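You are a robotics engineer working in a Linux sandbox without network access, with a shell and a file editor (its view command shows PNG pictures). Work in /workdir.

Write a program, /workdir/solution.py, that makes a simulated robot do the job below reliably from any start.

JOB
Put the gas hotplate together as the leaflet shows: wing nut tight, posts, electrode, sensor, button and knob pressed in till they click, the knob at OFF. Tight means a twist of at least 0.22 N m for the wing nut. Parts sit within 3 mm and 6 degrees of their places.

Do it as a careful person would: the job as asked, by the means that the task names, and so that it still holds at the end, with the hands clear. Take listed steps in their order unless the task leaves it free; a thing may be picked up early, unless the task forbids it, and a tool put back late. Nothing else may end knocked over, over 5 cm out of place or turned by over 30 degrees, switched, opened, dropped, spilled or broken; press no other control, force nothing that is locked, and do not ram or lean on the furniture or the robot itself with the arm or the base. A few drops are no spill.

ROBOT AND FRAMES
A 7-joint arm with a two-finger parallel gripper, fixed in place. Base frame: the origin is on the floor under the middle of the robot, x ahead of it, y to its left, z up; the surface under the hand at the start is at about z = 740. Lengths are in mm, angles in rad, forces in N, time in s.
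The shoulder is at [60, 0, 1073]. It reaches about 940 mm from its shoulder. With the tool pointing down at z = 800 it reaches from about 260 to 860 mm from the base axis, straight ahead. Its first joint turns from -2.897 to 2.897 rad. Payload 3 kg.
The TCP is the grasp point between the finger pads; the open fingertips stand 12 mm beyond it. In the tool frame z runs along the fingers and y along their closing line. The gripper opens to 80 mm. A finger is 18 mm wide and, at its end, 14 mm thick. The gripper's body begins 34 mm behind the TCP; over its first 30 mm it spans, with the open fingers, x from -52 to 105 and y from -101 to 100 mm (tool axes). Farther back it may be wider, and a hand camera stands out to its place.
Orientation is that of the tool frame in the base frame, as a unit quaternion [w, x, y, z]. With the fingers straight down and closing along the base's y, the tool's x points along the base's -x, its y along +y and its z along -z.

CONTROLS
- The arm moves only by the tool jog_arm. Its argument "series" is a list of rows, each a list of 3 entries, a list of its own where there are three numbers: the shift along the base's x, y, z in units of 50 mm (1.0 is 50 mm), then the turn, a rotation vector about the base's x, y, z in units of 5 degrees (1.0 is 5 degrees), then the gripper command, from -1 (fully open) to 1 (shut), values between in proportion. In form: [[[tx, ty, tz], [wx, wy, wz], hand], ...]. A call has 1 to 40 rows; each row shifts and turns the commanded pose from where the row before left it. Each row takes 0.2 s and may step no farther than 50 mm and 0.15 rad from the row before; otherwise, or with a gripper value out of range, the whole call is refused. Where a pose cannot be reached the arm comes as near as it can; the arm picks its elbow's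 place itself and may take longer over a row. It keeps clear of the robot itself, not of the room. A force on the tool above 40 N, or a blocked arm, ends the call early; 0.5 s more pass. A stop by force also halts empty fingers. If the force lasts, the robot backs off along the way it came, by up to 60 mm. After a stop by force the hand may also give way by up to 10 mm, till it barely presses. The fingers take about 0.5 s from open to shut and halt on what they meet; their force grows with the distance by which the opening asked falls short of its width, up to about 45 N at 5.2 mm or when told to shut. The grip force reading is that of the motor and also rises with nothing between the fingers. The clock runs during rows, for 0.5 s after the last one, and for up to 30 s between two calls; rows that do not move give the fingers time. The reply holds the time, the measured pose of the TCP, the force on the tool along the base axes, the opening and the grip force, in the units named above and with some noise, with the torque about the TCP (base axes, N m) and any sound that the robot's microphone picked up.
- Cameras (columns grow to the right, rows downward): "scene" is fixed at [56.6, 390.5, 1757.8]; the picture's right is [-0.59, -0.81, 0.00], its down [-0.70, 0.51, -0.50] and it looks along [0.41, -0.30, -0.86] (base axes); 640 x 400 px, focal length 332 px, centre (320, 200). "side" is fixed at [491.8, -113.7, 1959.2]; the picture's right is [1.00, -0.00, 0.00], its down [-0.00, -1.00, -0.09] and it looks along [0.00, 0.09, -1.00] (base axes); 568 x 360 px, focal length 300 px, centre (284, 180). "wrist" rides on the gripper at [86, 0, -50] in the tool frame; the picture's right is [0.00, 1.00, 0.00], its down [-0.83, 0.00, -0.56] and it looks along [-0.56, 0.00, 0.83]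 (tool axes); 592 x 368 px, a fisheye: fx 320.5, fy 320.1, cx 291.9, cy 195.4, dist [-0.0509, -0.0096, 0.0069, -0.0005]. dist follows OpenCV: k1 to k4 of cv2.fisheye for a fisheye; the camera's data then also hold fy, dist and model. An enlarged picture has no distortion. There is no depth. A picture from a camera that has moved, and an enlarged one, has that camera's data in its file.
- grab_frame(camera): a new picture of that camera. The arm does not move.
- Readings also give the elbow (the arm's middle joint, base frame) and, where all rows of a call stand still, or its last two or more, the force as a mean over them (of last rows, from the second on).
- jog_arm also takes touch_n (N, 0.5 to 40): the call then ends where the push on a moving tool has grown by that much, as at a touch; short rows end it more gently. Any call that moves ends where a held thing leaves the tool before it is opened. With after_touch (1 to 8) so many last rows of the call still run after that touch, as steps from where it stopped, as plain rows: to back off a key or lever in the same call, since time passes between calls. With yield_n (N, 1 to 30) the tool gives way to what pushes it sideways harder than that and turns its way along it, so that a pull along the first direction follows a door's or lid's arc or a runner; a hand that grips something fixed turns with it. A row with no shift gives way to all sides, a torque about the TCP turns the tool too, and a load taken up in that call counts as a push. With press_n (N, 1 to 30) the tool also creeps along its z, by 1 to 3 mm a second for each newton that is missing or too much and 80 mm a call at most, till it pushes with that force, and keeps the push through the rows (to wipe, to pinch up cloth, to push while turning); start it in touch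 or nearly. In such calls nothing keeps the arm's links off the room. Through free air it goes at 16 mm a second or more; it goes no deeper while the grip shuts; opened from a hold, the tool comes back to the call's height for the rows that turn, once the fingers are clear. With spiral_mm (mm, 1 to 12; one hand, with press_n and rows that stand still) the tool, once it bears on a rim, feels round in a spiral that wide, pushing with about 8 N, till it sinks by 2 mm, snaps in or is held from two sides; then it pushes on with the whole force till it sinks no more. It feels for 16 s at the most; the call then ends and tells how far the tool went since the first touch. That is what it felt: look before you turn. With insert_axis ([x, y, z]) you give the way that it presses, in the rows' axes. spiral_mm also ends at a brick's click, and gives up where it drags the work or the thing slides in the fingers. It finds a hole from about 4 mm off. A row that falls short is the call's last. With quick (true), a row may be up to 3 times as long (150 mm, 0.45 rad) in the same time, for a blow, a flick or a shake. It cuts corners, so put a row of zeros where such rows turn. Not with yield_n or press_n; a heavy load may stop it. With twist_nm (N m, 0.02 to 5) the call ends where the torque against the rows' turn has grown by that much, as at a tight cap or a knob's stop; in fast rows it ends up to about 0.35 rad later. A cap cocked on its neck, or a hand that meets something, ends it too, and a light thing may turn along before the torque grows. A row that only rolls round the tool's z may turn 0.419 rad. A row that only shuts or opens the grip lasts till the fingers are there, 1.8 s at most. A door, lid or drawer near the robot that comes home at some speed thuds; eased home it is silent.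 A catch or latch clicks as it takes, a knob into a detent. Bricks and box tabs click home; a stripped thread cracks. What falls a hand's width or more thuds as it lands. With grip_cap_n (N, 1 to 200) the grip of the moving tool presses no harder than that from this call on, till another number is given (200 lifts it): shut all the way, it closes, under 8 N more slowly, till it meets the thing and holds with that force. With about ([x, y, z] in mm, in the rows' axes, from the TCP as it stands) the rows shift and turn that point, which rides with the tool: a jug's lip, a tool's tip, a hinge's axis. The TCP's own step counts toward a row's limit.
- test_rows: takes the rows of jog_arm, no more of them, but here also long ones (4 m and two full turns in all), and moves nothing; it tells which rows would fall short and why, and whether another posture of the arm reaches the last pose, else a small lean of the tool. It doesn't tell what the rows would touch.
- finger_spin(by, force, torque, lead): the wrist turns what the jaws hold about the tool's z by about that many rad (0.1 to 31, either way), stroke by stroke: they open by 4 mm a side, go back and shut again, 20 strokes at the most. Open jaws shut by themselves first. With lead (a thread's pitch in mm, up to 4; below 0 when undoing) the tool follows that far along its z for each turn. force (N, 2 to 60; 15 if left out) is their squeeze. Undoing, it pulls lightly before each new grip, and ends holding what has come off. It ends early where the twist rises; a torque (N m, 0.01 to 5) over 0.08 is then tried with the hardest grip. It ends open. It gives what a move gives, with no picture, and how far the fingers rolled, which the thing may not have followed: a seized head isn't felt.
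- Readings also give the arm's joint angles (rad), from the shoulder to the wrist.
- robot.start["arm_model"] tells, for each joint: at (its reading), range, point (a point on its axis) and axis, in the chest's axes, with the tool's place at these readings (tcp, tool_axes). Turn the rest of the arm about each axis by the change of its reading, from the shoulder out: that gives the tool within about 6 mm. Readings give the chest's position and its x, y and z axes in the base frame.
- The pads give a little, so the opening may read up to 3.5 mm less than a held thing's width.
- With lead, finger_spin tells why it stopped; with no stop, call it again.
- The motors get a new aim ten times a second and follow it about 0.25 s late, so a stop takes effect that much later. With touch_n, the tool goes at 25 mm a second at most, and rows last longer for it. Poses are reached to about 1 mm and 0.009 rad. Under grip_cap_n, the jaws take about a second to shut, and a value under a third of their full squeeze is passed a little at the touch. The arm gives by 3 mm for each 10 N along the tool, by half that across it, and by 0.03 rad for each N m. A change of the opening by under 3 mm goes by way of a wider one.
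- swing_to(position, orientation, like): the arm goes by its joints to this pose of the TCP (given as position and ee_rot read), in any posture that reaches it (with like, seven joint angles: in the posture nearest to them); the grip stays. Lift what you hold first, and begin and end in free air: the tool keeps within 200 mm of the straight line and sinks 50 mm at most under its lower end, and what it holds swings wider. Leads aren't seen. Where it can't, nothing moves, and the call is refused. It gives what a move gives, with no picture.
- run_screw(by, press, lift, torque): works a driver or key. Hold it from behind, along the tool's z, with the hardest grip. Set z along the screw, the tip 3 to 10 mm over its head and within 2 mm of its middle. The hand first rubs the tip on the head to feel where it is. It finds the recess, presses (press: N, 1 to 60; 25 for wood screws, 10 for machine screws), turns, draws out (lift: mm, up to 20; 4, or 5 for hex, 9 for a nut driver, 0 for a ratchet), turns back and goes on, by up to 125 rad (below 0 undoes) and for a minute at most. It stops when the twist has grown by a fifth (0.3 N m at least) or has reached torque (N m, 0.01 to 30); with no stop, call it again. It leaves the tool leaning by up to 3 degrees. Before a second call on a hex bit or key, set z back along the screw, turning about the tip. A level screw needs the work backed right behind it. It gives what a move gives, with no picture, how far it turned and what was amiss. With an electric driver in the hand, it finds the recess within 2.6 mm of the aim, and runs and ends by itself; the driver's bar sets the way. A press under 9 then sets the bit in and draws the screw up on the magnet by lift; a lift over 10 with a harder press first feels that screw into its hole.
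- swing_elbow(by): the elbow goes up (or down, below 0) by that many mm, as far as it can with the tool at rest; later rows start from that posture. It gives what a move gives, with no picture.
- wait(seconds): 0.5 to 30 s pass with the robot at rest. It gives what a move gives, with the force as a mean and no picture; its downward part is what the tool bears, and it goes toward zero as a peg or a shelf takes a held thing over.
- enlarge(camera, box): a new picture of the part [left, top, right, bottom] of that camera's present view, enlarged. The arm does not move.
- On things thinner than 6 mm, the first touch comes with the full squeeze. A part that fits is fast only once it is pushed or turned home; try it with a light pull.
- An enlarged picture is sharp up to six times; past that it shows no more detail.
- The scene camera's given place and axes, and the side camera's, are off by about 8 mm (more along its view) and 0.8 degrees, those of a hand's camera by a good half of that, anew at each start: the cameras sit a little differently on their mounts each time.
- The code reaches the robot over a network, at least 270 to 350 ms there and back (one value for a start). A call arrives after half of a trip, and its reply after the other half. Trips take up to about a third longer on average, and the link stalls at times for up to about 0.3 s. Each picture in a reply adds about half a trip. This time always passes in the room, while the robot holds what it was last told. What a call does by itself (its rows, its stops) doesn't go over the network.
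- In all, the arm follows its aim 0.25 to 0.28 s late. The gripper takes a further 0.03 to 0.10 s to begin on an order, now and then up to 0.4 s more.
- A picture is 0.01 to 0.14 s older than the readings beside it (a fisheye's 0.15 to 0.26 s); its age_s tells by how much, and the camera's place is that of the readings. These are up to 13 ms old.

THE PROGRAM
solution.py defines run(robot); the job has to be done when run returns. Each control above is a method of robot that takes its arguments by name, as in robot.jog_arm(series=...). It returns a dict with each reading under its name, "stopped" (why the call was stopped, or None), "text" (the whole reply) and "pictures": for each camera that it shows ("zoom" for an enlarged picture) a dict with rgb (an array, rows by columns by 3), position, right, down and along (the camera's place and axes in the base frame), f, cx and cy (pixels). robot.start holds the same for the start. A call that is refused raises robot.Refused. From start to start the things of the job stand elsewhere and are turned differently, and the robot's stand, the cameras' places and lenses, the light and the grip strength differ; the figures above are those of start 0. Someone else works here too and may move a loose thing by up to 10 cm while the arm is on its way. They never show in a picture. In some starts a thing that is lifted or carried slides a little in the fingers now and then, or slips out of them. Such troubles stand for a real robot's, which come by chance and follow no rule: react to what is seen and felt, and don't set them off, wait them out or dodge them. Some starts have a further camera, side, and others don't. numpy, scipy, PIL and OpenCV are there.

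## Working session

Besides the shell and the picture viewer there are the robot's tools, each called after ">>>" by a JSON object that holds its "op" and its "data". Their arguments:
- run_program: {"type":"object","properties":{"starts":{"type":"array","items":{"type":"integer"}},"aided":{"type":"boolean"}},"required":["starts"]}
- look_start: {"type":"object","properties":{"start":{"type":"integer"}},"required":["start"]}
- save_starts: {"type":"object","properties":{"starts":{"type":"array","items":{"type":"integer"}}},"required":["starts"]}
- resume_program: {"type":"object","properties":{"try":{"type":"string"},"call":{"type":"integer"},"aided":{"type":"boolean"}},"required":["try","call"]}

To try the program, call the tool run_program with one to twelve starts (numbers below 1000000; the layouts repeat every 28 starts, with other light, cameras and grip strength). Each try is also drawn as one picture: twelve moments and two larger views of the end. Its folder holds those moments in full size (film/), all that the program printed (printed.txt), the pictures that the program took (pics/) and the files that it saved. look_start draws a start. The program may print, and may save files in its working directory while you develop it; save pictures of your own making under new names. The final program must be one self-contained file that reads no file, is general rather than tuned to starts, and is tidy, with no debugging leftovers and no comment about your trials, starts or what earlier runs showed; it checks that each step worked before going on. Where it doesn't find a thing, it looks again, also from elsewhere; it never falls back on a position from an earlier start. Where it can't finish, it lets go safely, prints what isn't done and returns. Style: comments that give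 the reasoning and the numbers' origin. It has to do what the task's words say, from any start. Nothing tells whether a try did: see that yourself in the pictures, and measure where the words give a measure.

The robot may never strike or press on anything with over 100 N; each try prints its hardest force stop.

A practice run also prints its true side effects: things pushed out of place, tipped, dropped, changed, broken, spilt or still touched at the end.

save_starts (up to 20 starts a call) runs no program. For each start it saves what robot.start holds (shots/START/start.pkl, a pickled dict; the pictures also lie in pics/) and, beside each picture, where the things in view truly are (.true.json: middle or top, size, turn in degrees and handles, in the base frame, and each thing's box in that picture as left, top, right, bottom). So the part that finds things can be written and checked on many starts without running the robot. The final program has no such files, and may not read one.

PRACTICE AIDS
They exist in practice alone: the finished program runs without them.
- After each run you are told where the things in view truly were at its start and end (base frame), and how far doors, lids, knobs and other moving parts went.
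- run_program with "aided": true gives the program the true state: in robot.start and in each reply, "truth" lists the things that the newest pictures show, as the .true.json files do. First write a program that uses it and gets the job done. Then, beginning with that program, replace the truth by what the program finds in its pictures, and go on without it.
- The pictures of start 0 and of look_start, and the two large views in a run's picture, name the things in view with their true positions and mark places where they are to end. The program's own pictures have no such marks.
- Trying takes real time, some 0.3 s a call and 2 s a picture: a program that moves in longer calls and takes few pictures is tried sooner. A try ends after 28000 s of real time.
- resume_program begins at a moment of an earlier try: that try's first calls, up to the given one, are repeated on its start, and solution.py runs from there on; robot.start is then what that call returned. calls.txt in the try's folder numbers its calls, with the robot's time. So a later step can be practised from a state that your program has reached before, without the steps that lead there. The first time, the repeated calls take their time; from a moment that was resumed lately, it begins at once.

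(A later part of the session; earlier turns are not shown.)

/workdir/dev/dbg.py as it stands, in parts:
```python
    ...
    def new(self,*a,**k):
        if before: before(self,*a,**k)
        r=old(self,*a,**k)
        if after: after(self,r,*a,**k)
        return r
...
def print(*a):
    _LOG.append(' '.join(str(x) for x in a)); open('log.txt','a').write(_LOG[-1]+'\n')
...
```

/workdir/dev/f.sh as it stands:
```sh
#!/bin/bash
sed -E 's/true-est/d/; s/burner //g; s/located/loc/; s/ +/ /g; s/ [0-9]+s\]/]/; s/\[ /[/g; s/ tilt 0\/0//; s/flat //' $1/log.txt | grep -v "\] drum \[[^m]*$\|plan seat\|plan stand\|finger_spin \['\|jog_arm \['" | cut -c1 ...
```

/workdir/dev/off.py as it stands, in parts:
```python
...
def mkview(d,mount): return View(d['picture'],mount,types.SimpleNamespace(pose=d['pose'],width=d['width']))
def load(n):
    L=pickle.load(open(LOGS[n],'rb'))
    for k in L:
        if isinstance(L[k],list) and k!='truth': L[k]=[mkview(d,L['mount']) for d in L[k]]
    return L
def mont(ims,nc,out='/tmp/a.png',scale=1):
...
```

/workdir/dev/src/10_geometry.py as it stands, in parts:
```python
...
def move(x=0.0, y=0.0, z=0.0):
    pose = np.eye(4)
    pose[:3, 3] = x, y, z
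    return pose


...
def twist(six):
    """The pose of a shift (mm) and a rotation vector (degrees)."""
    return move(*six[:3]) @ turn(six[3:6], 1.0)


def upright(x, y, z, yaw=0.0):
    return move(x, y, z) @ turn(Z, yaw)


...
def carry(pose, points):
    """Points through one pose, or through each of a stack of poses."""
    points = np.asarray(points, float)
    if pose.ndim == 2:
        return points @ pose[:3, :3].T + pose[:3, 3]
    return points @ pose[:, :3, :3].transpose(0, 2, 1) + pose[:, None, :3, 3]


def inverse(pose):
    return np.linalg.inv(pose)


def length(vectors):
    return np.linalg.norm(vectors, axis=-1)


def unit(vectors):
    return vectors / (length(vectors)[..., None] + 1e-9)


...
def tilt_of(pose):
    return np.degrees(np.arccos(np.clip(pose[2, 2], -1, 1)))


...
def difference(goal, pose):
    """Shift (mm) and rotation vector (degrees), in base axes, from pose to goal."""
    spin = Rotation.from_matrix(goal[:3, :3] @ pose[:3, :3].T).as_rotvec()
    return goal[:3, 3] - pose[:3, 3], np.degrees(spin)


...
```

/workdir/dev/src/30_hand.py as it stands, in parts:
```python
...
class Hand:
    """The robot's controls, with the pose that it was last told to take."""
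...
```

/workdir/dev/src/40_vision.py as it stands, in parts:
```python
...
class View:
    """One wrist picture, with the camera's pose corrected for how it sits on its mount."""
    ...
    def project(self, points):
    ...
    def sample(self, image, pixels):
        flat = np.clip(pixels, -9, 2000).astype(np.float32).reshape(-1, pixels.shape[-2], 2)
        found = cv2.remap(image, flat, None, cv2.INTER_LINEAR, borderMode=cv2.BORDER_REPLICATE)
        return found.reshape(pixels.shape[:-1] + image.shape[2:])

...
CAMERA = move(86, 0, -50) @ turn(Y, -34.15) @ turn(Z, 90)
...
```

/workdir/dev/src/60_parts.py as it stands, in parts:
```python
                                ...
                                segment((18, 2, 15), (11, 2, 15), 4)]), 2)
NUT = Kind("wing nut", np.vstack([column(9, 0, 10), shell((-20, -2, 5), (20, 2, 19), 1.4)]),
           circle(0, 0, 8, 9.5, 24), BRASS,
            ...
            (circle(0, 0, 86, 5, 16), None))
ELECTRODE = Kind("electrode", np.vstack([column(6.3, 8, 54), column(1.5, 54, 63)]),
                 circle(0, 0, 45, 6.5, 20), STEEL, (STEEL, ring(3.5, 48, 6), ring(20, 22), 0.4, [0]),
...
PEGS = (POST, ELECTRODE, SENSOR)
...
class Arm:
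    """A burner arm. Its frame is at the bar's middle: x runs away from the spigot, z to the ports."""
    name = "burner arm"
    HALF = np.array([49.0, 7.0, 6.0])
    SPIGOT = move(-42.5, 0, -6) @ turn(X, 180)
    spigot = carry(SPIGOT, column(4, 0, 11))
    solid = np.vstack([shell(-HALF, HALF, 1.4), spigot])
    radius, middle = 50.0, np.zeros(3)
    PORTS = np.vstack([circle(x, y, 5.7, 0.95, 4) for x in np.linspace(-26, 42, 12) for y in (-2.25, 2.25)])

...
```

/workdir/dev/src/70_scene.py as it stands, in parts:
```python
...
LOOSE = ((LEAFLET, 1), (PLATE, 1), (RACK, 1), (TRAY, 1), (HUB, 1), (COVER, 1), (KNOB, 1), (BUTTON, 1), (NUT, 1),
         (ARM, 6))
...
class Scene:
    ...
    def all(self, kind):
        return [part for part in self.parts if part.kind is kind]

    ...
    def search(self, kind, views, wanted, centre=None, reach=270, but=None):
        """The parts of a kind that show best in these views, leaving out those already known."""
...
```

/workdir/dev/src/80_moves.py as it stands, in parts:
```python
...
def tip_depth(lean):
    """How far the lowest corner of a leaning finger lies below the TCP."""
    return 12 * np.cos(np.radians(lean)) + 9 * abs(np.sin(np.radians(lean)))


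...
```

View /tmp/a.png

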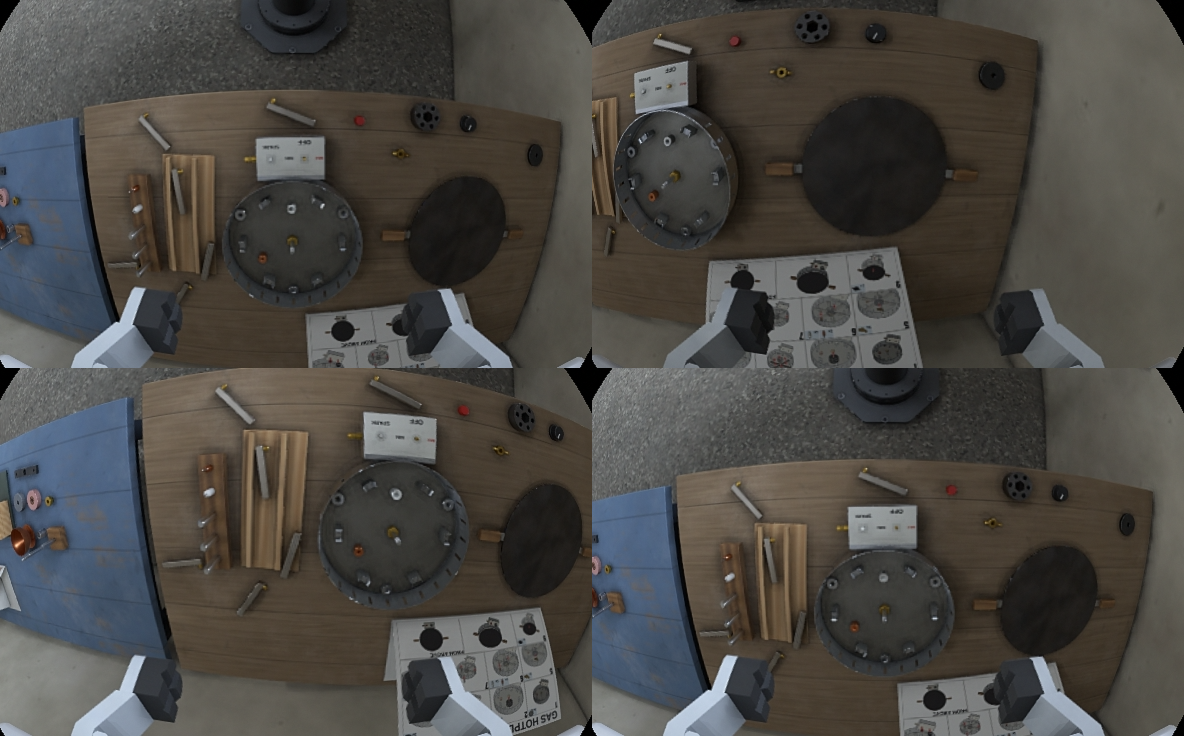

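```bash
cd /workdir; dev/f.sh runs/033_start7 120 | sed -n '/arm 1: done/,/arm 3: done/p;/arm 5: done/,/cover: done/p' | cut -c1-125; echo ======; dev/f.sh runs/033_start2 120 | sed -n '2p;/arm 2: done/,/arm 3: done/p;/arm 5: done/,/arm 6: done/p'
```

```text
arm 1: done
 [95] loc arm [-186. -279. 7.] roll 270 True d [-0.3 0.5 -0. ] yaw 163.0/164 tilt 90/90
 [95] grasp arm cost 4.1 tilt 0 open 30 
arm 2: the arm has been moved
 [104] loc arm [-186. -279. 7.] roll 270 True d [-0.6 0.7 -0. ] yaw 163.0/164 tilt 90/90
 [104] grasp arm cost 4.1 tilt 0 open 30 
 [108] held w 12.6
 [114] in hand d [-0.4 -0.6 -0.1] yaw -111.0/80 tilt 90/90 w 12.6
 [115] lower 1.5 N gap -1.1 [0.5 -0.3 1.3] w 12.6
 [117] grasp arm cost 4.1 tilt 75 open 39 
 [125] held w 13.2
 [130] in hand d [2. 9.5 1.2] yaw -105.0/-105 w 13.4
 [131] lower 4.0 N gap 7.3 [0.2 0.6 -0.2] w 13.3
 [132] lower 7.0 N gap 1.6 [-3.8 -0.5 0.3] w 13.1
 [133] lower 10.0 N gap 1.1 [-2.8 -1.6 5.2] w 13.1
arm 2: the arm does not lie in its seat
 [143] search arm 20 0
 [145] search arm 130 0
 [165] stock flet[205 327] rack[3 -373] late[0 432] nsor[-84 -348] rode[-40 -360] post[3 -373] post[46 -385] post[90 -39
 [169] loc arm [-184. -375. 7.] roll 270 True d [-0.9 -0.9 0. ] yaw 55.0/55 tilt 90/90
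 [169] grasp arm cost 2.8 tilt 0 open 38 
 [174] held w 11.8
 [180] in hand d [-0.2 -0.5 1.1] yaw 36.0/52 tilt 90/90 w 12.5
 [181] lower 1.5 N gap -2.1 [-0.3 -0.2 0.2] w 12.5
 [183] grasp arm cost 3.1 tilt 75 open 39 
 [191] held w 13.0
 [198] in hand d [3.8 13.8 -1.5] yaw 75.0/75 tilt 5/0 w 13.0
 [199] lower 4.0 N gap 0.6 [0.1 0.9 0.3] w 13.0
arm 2: done
 [207] loc arm [21. -270. 28.] roll 0 False d [-0.8 -0.6 -0.7] yaw 31.0/31
 [207] grasp arm cost 2.5 tilt 0 open 39 
 [212] held w 13.4
 [218] in hand d [0.3 -0.2 0. ] yaw -165.0/-165 w 13.4
 [219] lower 4.0 N gap 0.7 [-1.1 -1.4 -0.7] w 13.4
arm 3: done
arm 5: done
 [397] loc arm [167. -110. 7.] roll 270 True d [-0.4 0.1 -0. ] yaw -88.0/-88 tilt 90/90
 [397] plan bed
 [397] grasp arm cost 17.5 tilt 18 open 79 ('askew', (array([2.9, -59.2, 16.5, -7.9, 0.8, 1.6, 78.9, -0.6]), np.float64(
arm 6: the fingers missed the arm
 [415] search arm 20 0
 [417] search arm 130 1
 [421] loc arm [162. -129. 7.] roll 270 True d [-1.6 -0.3 -0. ] yaw -99.0/-98 tilt 90/90
 [421] plan bed
 [421] grasp arm cost 12.8 tilt 19 open 78 ('askew', (array([-23.7, -43.2, 18.9, -1.7, 0.3, 4.8, 77.5, -0. ]), np.float6
 [429] held w 12.3
 [434] in hand d [1.7 7.5 0.1] yaw -110.0/-110 tilt 90/90 w 12.3
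 [435] lower 1.5 N gap -0.6 [0. -0.5 -0.5] w 12.3
 [442] loc arm [6. 436. 21.] roll 270 True d [-0.1 -0. -1. ] yaw -110.0/-110 tilt 90/90
 [442] grasp arm cost 3.1 tilt 0 open 38 
 [447] held w 12.3
 [454] in hand d [-2.1 3.3 -0.1] yaw 103.0/67 tilt 90/90 w 12.3
 [455] lower 1.5 N gap -0.2 [0.5 -0.6 -0.3] w 12.3
 [457] grasp arm cost 3.2 tilt 75 open 39 
 [465] held w 13.2
 [471] in hand d [-0.1 -0.4 -0.8] yaw -45.0/-45 tilt 2/0 w 13.2
 [472] lower 4.0 N gap 25.1 [0.2 -1. 0.9] w 13.2
 [473] lower 7.0 N gap 17.3 [-0.4 0.5 1.1] w 13.2
 [474] lower 10.0 N gap 15.9 [0.3 0. -1.1] w 13.2
 [475] jog_arm STOPPED stopped in row 7: it sank and bears again, or is held from two sides; the commanded pose is now t
 [475] spiral gap 7.8
arm 6: the spigot does not go into the hub
 [480] lower 3.0 N gap 0.4 [-0.2 0. 0.9] w 13.2
 [486] loc arm [-62. 446. 20.] roll 180 True d [-0.7 -0.8 -1.5] yaw 15.0/15 tilt 180/180
 [486] grasp arm cost 3.2 tilt 0 open 39 
 [491] held w 13.2
 [498] in hand d [0.6 -0.4 0.9] yaw 39.0/-45 tilt 90/90 w 13.2
 [499] lower 1.5 N gap -1.2 [-0.1 -1. 0.2] w 13.2
 [501] grasp arm cost 2.8 tilt 75 open 39 
 [509] held w 13.3
 [516] in hand d [-0.1 -0.4 0.9] yaw -45.0/-45 w 13.3
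 [517] lower 4.0 N gap 12.5 [1.8 -0.1 0.8] w 13.3
 [518] lower 7.0 N gap 9.4 [3. -0.4 0.1] w 13.3
 [519] lower 10.0 N gap 9.2 [3.8 -2. 1. ] w 13.3
 [520] spiral gap 5.6
arm 6: the spigot does not go into the hub
 [525] lower 3.0 N gap 0.7 [0.6 0.3 0.8] w 13.6
 [531] loc arm [-30. 416. 20.] roll 180 True d [-1.4 -0.4 -1.5] yaw 165.0/165 tilt 180/180
 [531] grasp arm cost 3.0 tilt 0 open 39 
 [536] held w 13.2
 [542] in hand d [0.6 0.1 -1.3] yaw -111.0/-119 tilt 90/90 w 13.2
 [543] lower 1.5 N gap 0.2 [0.3 0.2 0.1] w 13.2
 [545] grasp arm cost 2.8 tilt 75 open 39 
 [553] held w 13.3
 [560] in hand d [8.4 -8.6 3.3] yaw -45.0/-45 w 13.4
 [561] lower 4.0 N gap -2.7 [-0.1 0.2 0.4] w 13.4
arm 6: done
 [567] loc cover [-218. 511. 10.] d [-0.4 0.8 -0.5] yaw -92.0/45
 [567] grasp cover cost 0.3 tilt 0 open 80 
 [572] held w 57.3
 [578] in hand d [0.3 -0.3 -1.8] yaw -157.0/-15 w 56.8
 [579] lower 4.0 N gap 25.0 [-0.4 -0.2 -1.7] w 56.8
 [580] lower 7.0 N gap 7.2 [0.6 -0.4 -1.9] w 56.8
 [581] lower 10.0 N gap 2.6 [-0.8 -0.6 0.2] w 56.7
cover: done
======
 [36] stock flet[208 272] late[22 370] rack[-10 -374] nsor[-97 -354] rode[-54 -364] post[-10 -374] post[34 -384] post[78
arm 2: done
 [143] loc arm [-72. -184. 18.] roll 0 False d [-1.6 -2.1 0.1] yaw 108.0/109 tilt 24/10
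 [143] plan bed
 [143] grasp arm cost 9.8 tilt 24 open 55 ('askew', (array([-21.8, -42. , -30.3, 0.2, 0. , 4.3, 55. , -1. ]), np.float64
arm 3: the arm has been moved
 [152] loc arm [-71. -183. 17.] roll 0 False d [-2.2 -1.8 0.8] yaw 108.0/109 tilt 24/10
 [152] plan bed
 [152] grasp arm cost 9.9 tilt 22 open 63 ('askew', (array([-22.3, -43.9, 27.9, -0.1, 0.1, 5.1, 63.3, 0.7]), np.float64(
arm 3: the fingers missed the arm
 [168] loc arm [-66. -176. 7.] roll 270 False d [3.4 0.6 6.1] yaw 91.0/92 tilt 41/90
 [168] plan bed
 [168] grasp arm cost 10.9 tilt 19 open 54 ('askew', (array([-26.6, -36. , 26.1, -5.9, 0.3, 1.7, 54.1, 0.1]), np.float64
arm 3: the arm has been moved
 [177] loc arm [-67. -174. 17.] roll 0 False d [-3.5 -0.9 1.2] yaw 91.0/92 tilt 41/8
 [177] plan bed
 [177] grasp arm cost 9.0 tilt 16 open 39 ('askew', (array([-25.9, -22.7, 22.7, 0.2, 0. , 1.8, 39.1, 0.7]), np.float64(1
 [183] held w 12.0
 [188] in hand d [-5. 2.7 3.2] yaw 84.0/84 tilt 90/7 w 12.0
 [189] lower 1.5 N gap 2.2 [0. -0.7 -0.9] w 12.0
 [195] loc arm [14. 371. 7.] roll 180 False d [0.1 -4.9 8.5] yaw 84.0/85 tilt 90/180
 [195] plan None
arm 3: the hand has no room to take the arm
 [201] loc arm [21. 371. 22.] roll 270 True d [0.3 -0.4 -1. ] yaw 84.0/84 tilt 90/90
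 [201] grasp arm cost 3.6 tilt 0 open 38 
arm 3: the arm has been moved
 [210] loc arm [22. 372. 22.] roll 270 True d [-0.2 -0.7 -1. ] yaw 84.0/85 tilt 90/90
 [210] grasp arm cost 3.1 tilt 0 open 38 
 [214] held w 12.4
 [220] in hand d [0.8 0.8 0.5] yaw 144.0/-168 tilt 90/90 w 12.3
 [221] lower 1.5 N gap -1.6 [-0.4 -0.7 0.3] w 12.3
 [223] grasp arm cost 3.1 tilt 75 open 39 
 [231] held w 13.2
 [238] in hand d [0.8 -0. 1.8] yaw -15.0/-14 w 13.1
 [239] lower 4.0 N gap 9.6 [0.1 0.4 1.2] w 13.1
 [240] lower 7.0 N gap 9.4 [-1.2 -0.4 -0.2] w 13.1
 [241] lower 10.0 N gap 8.2 [-1.7 0.5 1.1] w 13.1
 [242] jog_arm STOPPED stopped in row 7: it sank and bears again, or is held from two sides; the commanded pose is now t
 [242] spiral gap -0.6
arm 3: done
arm 5: done
 [350] stock flet[208 272] rack[-10 -374] late[23 370] nsor[-97 -354] rode[-54 -364] post[-10 -374] post[34 -384] post[7
 [370] stock flet[208 272] rack[-10 -374] late[24 371] nsor[-97 -354] rode[-54 -364] post[-10 -374] post[34 -384] post[7
 [390] stock flet[208 272] rack[-10 -374] late[24 371] nsor[-97 -354] rode[-54 -364] post[-10 -374] post[34 -384] post[7
arm 6: no arm is to be seen
 [396] loc arm [101. -261. 28.] roll 0 False d [-0.8 -0.6 -0.2] yaw 54.0/55
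 [396] grasp arm cost 0.7 tilt 0 open 39 
 [401] held w 13.1
 [407] in hand d [0.6 0.1 0.8] yaw 165.0/166 w 13.1
 [408] lower 4.0 N gap 0.8 [-0.1 0.2 0.7] w 13.1
arm 6: done
```

```bash
cd /workdir; python3 - <<'E'
from PIL import Image
import glob,re
d='runs/033_start7'
log=open(d+'/log.txt').read().split('\n')
calls=[l.split() for l in open(d+'/calls.txt') if l[0].isdigit()]
F=sorted(glob.glob(d+'/pics/*_wrist.png'))[1:]
gf=[int(c[0]) for c in calls if c[3]=='grab_frame']
print(len(F),len(gf),gf[:30])
want=[int(re.search(r'\[(\d+)',l).group(1)) for l in log if 'in hand' in l]
print(want)
sel=[]
for w in (130,198,560,388,471,218):
    k=min(range(len(gf)),key=lambda i:abs(gf[i]-w)); sel.append(F[k]); print(w,gf[k],F[k])
W=Image.new('RGB',(450*3,368*2))
for k,f in enumerate(sel): W.paste(Image.open(f).convert('RGB').crop((71,0,521,368)),((k%3)*450,(k//3)*368))
W.save('/tmp/a.png')
E
```

```text
53 53 [2, 4, 6, 18, 20, 22, 24, 26, 28, 30, 32, 34, 36, 49, 67, 84, 114, 130, 145, 147, 149, 151, 153, 155, 157, 159, 161, 163, 165, 180]
[49, 67, 84, 114, 130, 180, 198, 218, 308, 346, 371, 388, 434, 454, 471, 498, 516, 542, 560, 578]
130 130 runs/033_start7/pics/157_wrist.png
198 198 runs/033_start7/pics/231_wrist.png
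560 560 runs/033_start7/pics/613_wrist.png
388 388 runs/033_start7/pics/433_wrist.png
471 471 runs/033_start7/pics/521_wrist.png
218 218 runs/033_start7/pics/253_wrist.png
```

View /tmp/a.png

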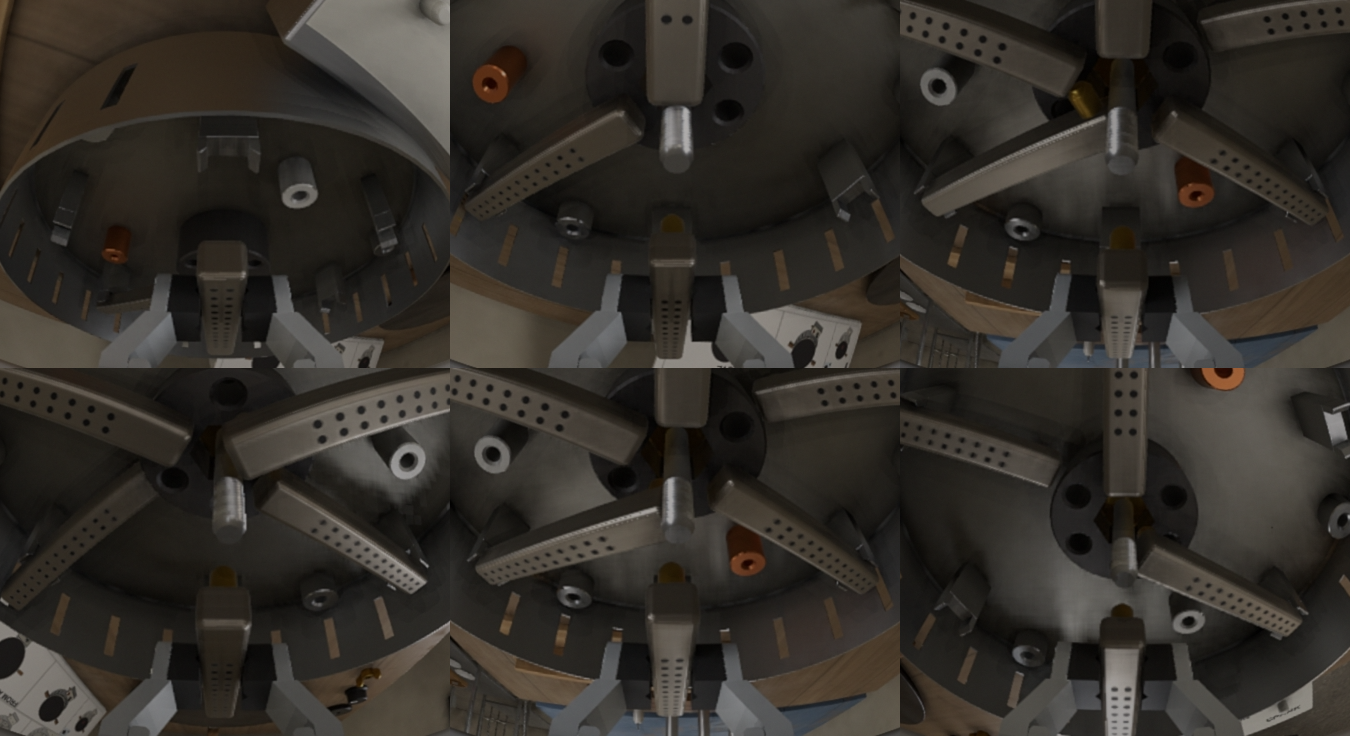

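```bash
cd /workdir; grep -B8 'GAVE UP button' runs/033_start7/log.txt | cut -c1-120 | tail -9; grep -A3 "grasp hub" runs/033_start13/log.txt | cut -c1-120| head; grep "located hub" runs/033_start13/log.txt; cat > /tmp/t.py <<'E'
exec(open('/workdir/dev/off.py').read())
for n in range(14):
    st=pickle.load(open(f'/workdir/shots/{n}/start.pkl','rb')); H=Hand(types.SimpleNamespace(start=st)); p=st['pictures']['wrist']
    v=View(p,np.eye(4),H); C=inverse(H.pose)@v.nominal
    print(n,C[:3,3],difference(C,CAMERA)[1],p['rgb'].shape,round(p['f']),round(p['cx']),round(p['cy']),'dist' in p)
E
python3 /tmp/t.py; cat runs/033_start7/pics/157_wrist.json; ls runs/033_start7/pics/157*
```

```text
    ~~~~~~~~~~^^^^^^^^^^^^^^^^^^^^^^^^^^^^^^^
  File "solution.py", line 1329, in hover
    self.hand.travel(world, above, self.hand.kin.solve(above[None], q[None], 10, 0)[0][0])
    ~~~~~~~~~~~~~~~~^^^^^^^^^^^^^^^^^^^^^^^^^^^^^^^^^^^^^^^^^^^^^^^^^^^^^^^^^^^^^^^^^^^^^^
  File "solution.py", line 374, in travel
    raise Trouble("there is no free way")
<run_path>.Trouble: there is no free way

!!! GAVE UP button
   [38 100s] grasp hub cost 7.4 tilt 0 open 80 
hub: the fingers missed the hub
   [49 122s] search hub 20 0
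   [51 125s] search hub 130 1
--
   [53 128s] grasp hub cost 10.0 tilt 0 open 80 
   [58 141s] held w 58.1
   [64 152s] in hand true-est [0.3 0.  0.2] yaw -29.0/32 tilt 0/0 w 58.1
   [65 158s] lower 4.0 N gap 8.2 [ 0.5 -0.1 -1.1] w 58.1
   [38 100s] located hub [-186.  257.   28.]  true-est [-0.5  0.5  0. ] yaw -17.0/43 tilt 0/0
   [53 128s] located hub [-222.  218.   28.]  true-est [-0.6  1.  -0. ] yaw -16.0/45 tilt 0/0
0 [ 85.8   0.2 -49.6] [ 0.  -0.   0.1] (368, 592, 3) 320 292 195 True
1 [ 86.1   0.5 -49.5] [-0.  -0.1  0.1] (368, 592, 3) 320 292 195 True
2 [ 86.2   0.6 -49.8] [-0.  -0.1  0.1] (368, 592, 3) 320 292 195 True
3 [ 85.7   0.2 -49.4] [-0.1 -0.1 -0. ] (368, 592, 3) 320 292 195 True
4 [ 86.6  -0.4 -49.2] [-0.  -0.1  0.1] (368, 592, 3) 320 292 195 True
5 [ 85.9   0.5 -49.3] [-0.  -0.1 -0.1] (368, 592, 3) 320 292 195 True
6 [ 86.5   0.4 -49.6] [-0.1 -0.1  0.1] (368, 592, 3) 320 292 195 True
7 [ 85.5   0.1 -49.6] [-0.  -0.1 -0. ] (368, 592, 3) 320 292 195 True
8 [ 85.8  -0.3 -49.5] [ 0.  -0.1  0.1] (368, 592, 3) 320 292 195 True
9 [ 86.5  -0.2 -49.5] [-0.  -0.   0.1] (368, 592, 3) 320 292 195 True
10 [ 85.8  -0.4 -49.6] [-0.  -0.1  0.1] (368, 592, 3) 320 292 195 True
11 [ 86.3  -0.1 -49.8] [ 0. -0. -0.] (368, 592, 3) 320 292 195 True
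12 [ 85.7   0.4 -49.5] [-0.  -0.   0.1] (368, 592, 3) 320 292 195 True
13 [ 85.7  -0.5 -49.3] [-0.1 -0.1 -0.1] (368, 592, 3) 320 292 195 True
{"position": [526.2, 201.2, 872.2], "right": [-0.9662, 0.258, 0.0002], "down": [0.168, 0.6286, 0.7594], "along": [0.1958, 0.7338, -0.6506], "f": 320.5, "cx": 291.9, "cy": 195.4, "fy": 320.1, "dist": [-0.0509, -0.0096, 0.0069, -0.0005], "model": "fisheye", "age_s": 0.168}runs/033_start7/pics/157_wrist.json
runs/033_start7/pics/157_wrist.png
```

```bash
cd /workdir; cat > dev/inhand.py <<'E'
exec(open('/workdir/dev/off.py').read())
import re,json
def pic(f):
    p=json.load(open(f[:-4]+'.json')); p['rgb']=np.array(Image.open(f).convert('RGB')); return p
def samples(d):
    log=open(d+'/log.txt').read().split('\n')
    calls=[l.split() for l in open(d+'/calls.txt') if l[0].isdigit()]
    F=sorted(glob.glob(d+'/pics/*_wrist.png'))[1:]; gf=[int(c[0]) for c in calls if c[3]=='grab_frame']
    if len(F)!=len(gf): return
    m=[l for l in log if 'mount' in l][0]; nums=[float(x) for x in re.findall(r'-?\d+\.\d*',m.split('] ',1)[1])]
    drum=upright(*nums[:4]); mount=twist(nums[4:10]); plan=None
    for l in log:
        if '] plan' in l: plan=l.split()[-1]
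        if 'grasp' in l: kind=l; 
        if 'in hand' in l and 'burner arm' in kind and plan=='seat' and 'true-est' in l:
            w=int(re.search(r'\[(\d+)',l).group(1)); p=pic(F[gf.index(w)])
            v=View(p,mount,types.SimpleNamespace(pose=np.eye(4),width=13)); tool=v.nominal@inverse(CAMERA)
            v=View(p,mount,types.SimpleNamespace(pose=tool,width=13))
            err=np.array([float(x) for x in re.search(r'true-est \[(.*?)\]',l).group(1).split()])
            out=tool[:3,3]-drum[:3,3]; b=np.degrees(np.arctan2(out[1],out[0]))
            ax=np.cross(tool[:3,1],Z); ax=unit(ax)*np.sign(ax@out); yaw=np.degrees(np.arctan2(ax[1],ax[0]))
            r=length(out[:2]); lean=180-tilt_of(tool)
            est=upright(*tool[:3,3],yaw)@move(63.5-r,0,-(tip_depth(lean)-4))
            yield d[5:]+':%d'%w,v,est,err@est[:3,:3],l.split('tilt')[-1][:6],lean
ALL=[s for d in sorted(glob.glob('/workdir/runs/03[13]_start*')) if 'mount' in open(d+'/log.txt').read() for s in samples(d)]
E
cat > /tmp/t.py <<'E'
exec(open('/workdir/dev/inhand.py').read())
xs=np.linspace(-26,42,12); pitch=xs[1]-xs[0]
def pts(x): return np.array([(a,y,5.8) for a in x for y in (-2.25,2.25)])
def sight(v,est):
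    holes=pts(xs); between=pts(np.r_[xs-pitch/2,xs[-1]+pitch/2]); blank=pts([xs[0]-pitch,xs[0]-2*pitch]);
    best=None; centre=np.zeros(4); out=[]
    tcp=carry(inverse(est),v.tool[:3,3])
    G=np.stack(np.meshgrid(np.arange(-20,20.1,.7),np.arange(-1,1.1,.5),np.arange(-7,3.1,.5),np.arange(-7,7.1,1.0)),-1).reshape(-1,4)
    P=np.tile(np.eye(4),(len(G),1,1)); P[:,:3,:3]=Rotation.from_euler('y',G[:,3:],True).as_matrix(); P[:,:3,3]=G[:,:3]+tcp-P[:,:3,:3]@tcp
    P=est@P
    L=np.log(v.rgb.astype(np.float32).mean(2)+8); L=cv2.GaussianBlur(L,(0,0),.5)
    dark=cv2.morphologyEx(L,cv2.MORPH_BLACKHAT,np.ones((1,9),np.uint8))
    def s(q):
        px=v.project(carry(P,q)); ok=(px[...,1]<v.rgb.shape[0]-2)
        return np.concatenate([np.minimum(v.sample(dark,c),.35) for c in np.array_split(px,len(px)//20000+1)])*ok
    sc=s(holes).sum(1)-s(between).sum(1)*.7-s(blank).sum(1)-s(holes*[1,0,1]).sum(1)*.5
    k=sc.argmax(); other=sc[np.abs(G[:,0]-G[k,0])>3].max()
    return P[k],sc[k],other,G[k]
for name,v,est,err,tilt,lean in ALL:
    P,s,o,g=sight(v,est); d=carry(inverse(est),P[:3,3])
    e=carry(inverse(est),v.pose[:3,3])
    print(name[-16:],'eye',e[[0,2]].round(),'true',err[[0,2]],'got',d[[0,2]],g[3],'%.1f %.1f'%(s,o),'BAD'*int(abs(d[0]-err[0])>2.5))
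E
python3 /tmp/t.py
```

```text
Traceback (most recent call last):
  File "/tmp/t.py", line 1, in <module>
    exec(open('/workdir/dev/inhand.py').read())
    ~~~~^^^^^^^^^^^^^^^^^^^^^^^^^^^^^^^^^^^^^^^
  File "<string>", line 25, in <module>
  File "<string>", line 7, in samples
FileNotFoundError: [Errno 2] No such file or directory: '/workdir/runs/031_start10/calls.txt'
```

```bash
cd /workdir; ls runs/031_start10 | head; sed -i 's/03\[13\]_start/033_start/' dev/inhand.py; time python3 /tmp/t.py
```

```text
log.txt
pics
printed.txt
solution.py
s/033_start13:85 eye [-107.   55.] true [-1.1  0.7] got [-0.3 -1.6] -1.0 3.2 3.2 
/033_start13:121 eye [110.  33.] true [-0.9  0.5] got [3.3 2.2] -1.0 5.2 5.1 BAD
/033_start13:141 eye [-95.  55.] true [-0.6  0.6] got [-16.4   0.2] -1.0 4.1 4.1 BAD
/033_start13:161 eye [74. 73.] true [-1.  -0.3] got [13.8  3. ] -1.0 6.9 6.9 BAD
/033_start13:220 eye [-112.   33.] true [ 0.8 -1. ] got [-4.6 -0.5] 0.0 2.6 2.6 BAD
/033_start13:276 eye [110.  33.] true [-1.2  1.7] got [-8.3 -0.2] 1.0 4.5 4.4 BAD
ns/033_start2:94 eye [122.  37.] true [-1.7  1.1] got [10.8  1.5] 0.0 2.0 2.0 BAD
s/033_start2:131 eye [-123.   37.] true [ 1.1 -0.4] got [-5.5  1.7] 1.0 3.2 3.1 BAD
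s/033_start2:238 eye [-122.   37.] true [0.8 1.8] got [3.8 0.5] 0.0 3.6 3.5 BAD
s/033_start2:280 eye [-123.   37.] true [ 1.1 -0.4] got [-15.8   0. ] 0.0 0.9 0.8 BAD
s/033_start2:324 eye [-95.  61.] true [0.7 0. ] got [-12.3  -2. ] 0.0 6.4 6.4 BAD
s/033_start2:407 eye [95. 62.] true [-0.6  0.8] got [-3.2 -0.5] 0.0 7.1 7.1 BAD
ns/033_start7:84 eye [-114.   45.] true [ 0.9 -2.7] got [-3.4 -0.9] 5.0 3.0 3.0 BAD
s/033_start7:130 eye [114.  45.] true [-9.7  1.2] got [-16.7   0.3] 1.0 5.4 5.4 BAD
s/033_start7:198 eye [-113.   45.] true [14.3 -1.5] got [11.5  1.1] -4.0 5.4 5.4 BAD
s/033_start7:218 eye [-118.   67.] true [-0.2  0. ] got [-7.4  1. ] 0.0 4.7 4.7 BAD
s/033_start7:388 eye [-114.   45.] true [ 1.1 -0.3] got [-9.   2.7] 1.0 2.7 2.6 BAD
s/033_start7:471 eye [-114.   45.] true [ 0.2 -0.8] got [12.5 -3.9] -2.0 5.5 5.5 BAD
s/033_start7:516 eye [-115.   46.] true [0.2 0.9] got [1.  0.5] 0.0 5.1 5.1 
s/033_start7:560 eye [-113.   45.] true [12.   3.3] got [16.4  3. ] 0.0 3.6 3.4 BAD
real	0m30.248s
user	0m24.247s
sys	0m6.855s
```

```bash
cd /workdir; cat > /tmp/t.py <<'E'
exec(open('/workdir/dev/off.py').read())
ims=[]
for n,k in ((7,-1),(2,-1),(13,-1)):
    D=pickle.load(open(f'runs/033_start{n}/drops.pkl','rb'))
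    for j in ([-2,-1] if n==7 else [-3,-1]):
        d=D[j]; v=mkview(d['after'][1],d['mount']); ims.append(cv2.resize(v.rgb,(480,480)))
mont([ims[k] for k in (0,2,4,1,3,5)],3)
E
python3 /tmp/t.py
```

```text
(no output)
```

View /tmp/a.png

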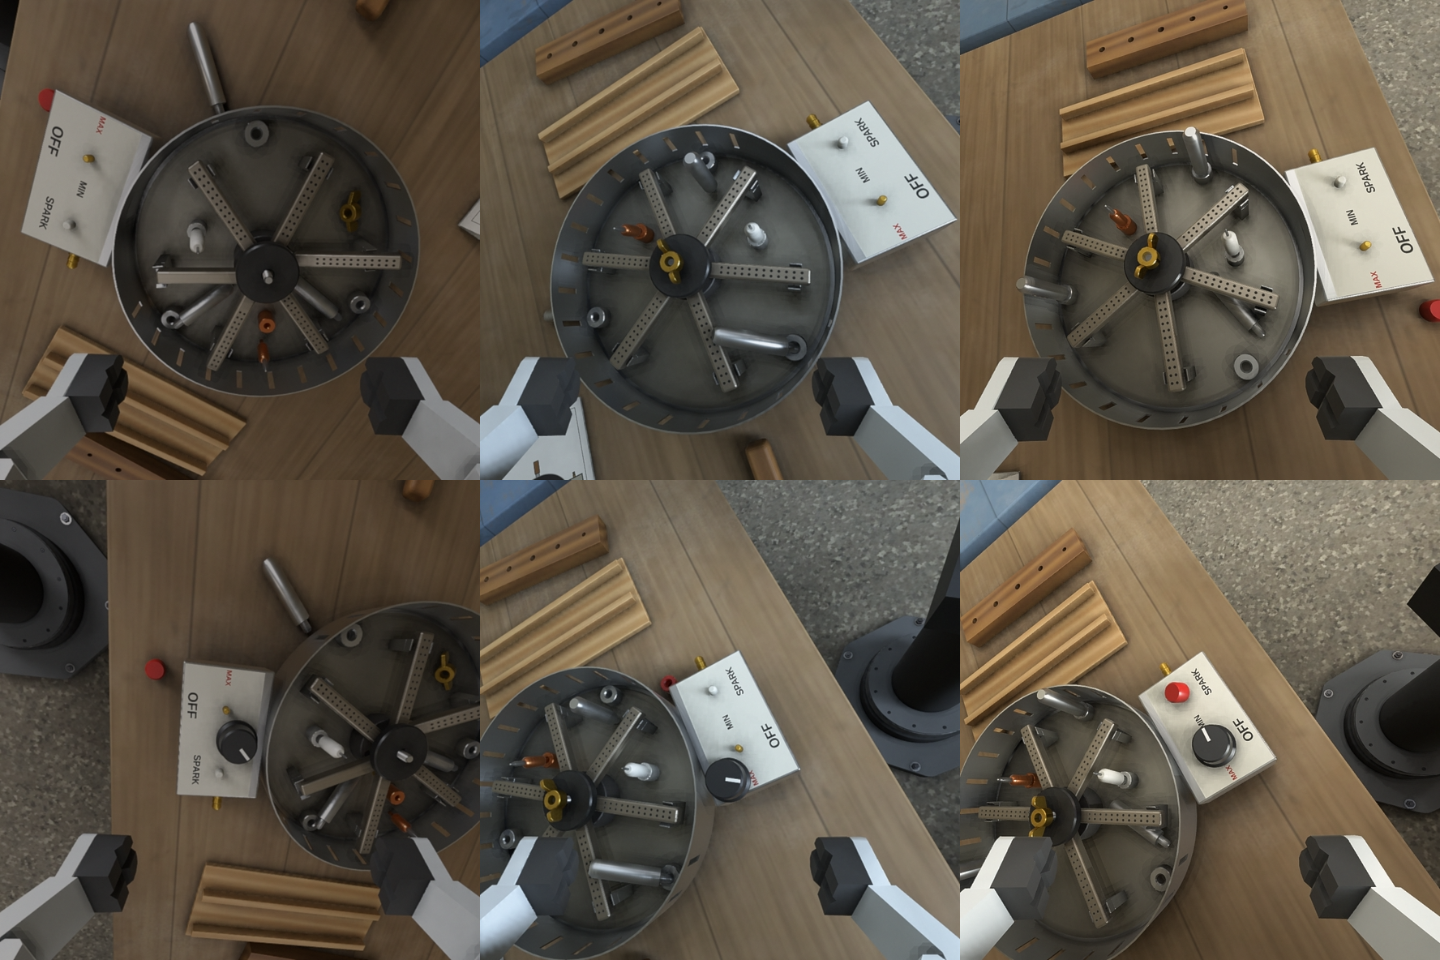

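```bash
cd /workdir; grep -c snap runs/033_start{7,2,13}/log.txt; cat > dev/drops.py <<'E'
exec(open('/workdir/dev/off.py').read())
NAMES={'hub':'hub','cover':'cover','wing nut':'wing nut','button':'button','knob':'knob','post':'post','electrode':'electrode','sensor':'sensor','burner arm':'burner arm','plate':'crepe'}
KINDS={k.name:k for k,_ in LOOSE+tuple((p,1) for p in PEGS)}
def drops(pat='/workdir/runs/03[3-9]_start*/drops.pkl'):
    for f in sorted(glob.glob(pat)):
        old=[]
        for j,d in enumerate(pickle.load(open(f,'rb'))):
            T=[t for t in d['after'][0]['truth2'] if NAMES[d['kind']] in t['name'] and length(carry(inverse(d['drum']),t['centre'])[:2])<200 and all(length(np.subtract(t['centre'],o))>4 for o in old)]
            d['true']=T[0] if T else None; d['name']=f.split('/')[-2][4:]+':%d '%j+d['kind']; d['old']=list(old)
            if T: old.append(T[0]['centre'])
            yield d
E
cat > /tmp/t.py <<'E'
exec(open('/workdir/dev/drops.py').read())
ims=[]
for d in drops():
    if d['name'] in ('start7:0 wing nut','start7:2 sensor','start7:5 post','start7:1 electrode','start2:2 sensor','start2:0 wing nut'):
        print(d['name'],d['true'])
        for k in (1,2):
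            p=d['after'][k]['picture']; v=mkview(d['after'][k],d['mount']); s=p['rgb'].shape[0]/v.rgb.shape[0]
            c=np.array(d['true']['centre']); u=v.project(c)*s; sc=v.lens['f']*s/length(c-v.pose[:3,3])
            M=np.array([[3/sc,0,120-u[0]*3/sc],[0,3/sc,120-u[1]*3/sc]]); ims.append(cv2.warpAffine(p['rgb'],M,(240,240),flags=cv2.INTER_CUBIC)*1.4)
mont(ims[::2]+ims[1::2],6)
E
python3 /tmp/t.py | cut -c1-200
```

```text
runs/033_start7/log.txt:0
runs/033_start2/log.txt:0
runs/033_start13/log.txt:0
start2:0 wing nut {'name': 'wing nut', 'centre': [477.0, -393.0, 831.0], 'size': [40.0, 18.0, 19.0], 'yaw': -136.0, 'tilt': 0, 'foot_top_z': [821.0, 840.0]}
start2:2 sensor {'name': 'flame sensor', 'centre': [463.0, -460.0, 804.0], 'size': [12.0, 12.0, 56.0], 'yaw': -125.0, 'tilt': 11, 'foot_top_z': [775.0, 833.0]}
start7:0 wing nut {'name': 'wing nut', 'centre': [553.0, 470.0, 770.0], 'size': [40.0, 18.0, 19.0], 'yaw': -17.0, 'tilt': 129, 'foot_top_z': [757.0, 783.0]}
start7:1 electrode {'name': 'spark electrode', 'centre': [522.0, 322.0, 803.0], 'size': [13.0, 13.0, 55.0], 'yaw': 0.0, 'tilt': 10, 'foot_top_z': [775.0, 832.0]}
start7:2 sensor {'name': 'flame sensor', 'centre': [666.0, 339.0, 790.0], 'size': [12.0, 12.0, 56.0], 'yaw': 29.0, 'tilt': 0, 'foot_top_z': [762.0, 818.0]}
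start7:5 post {'name': 'plate post', 'centre': [394.0, 378.0, 748.0], 'size': [16.0, 16.0, 76.0], 'yaw': -91.0, 'tilt': 90, 'foot_top_z': [739.0, 758.0]}
```

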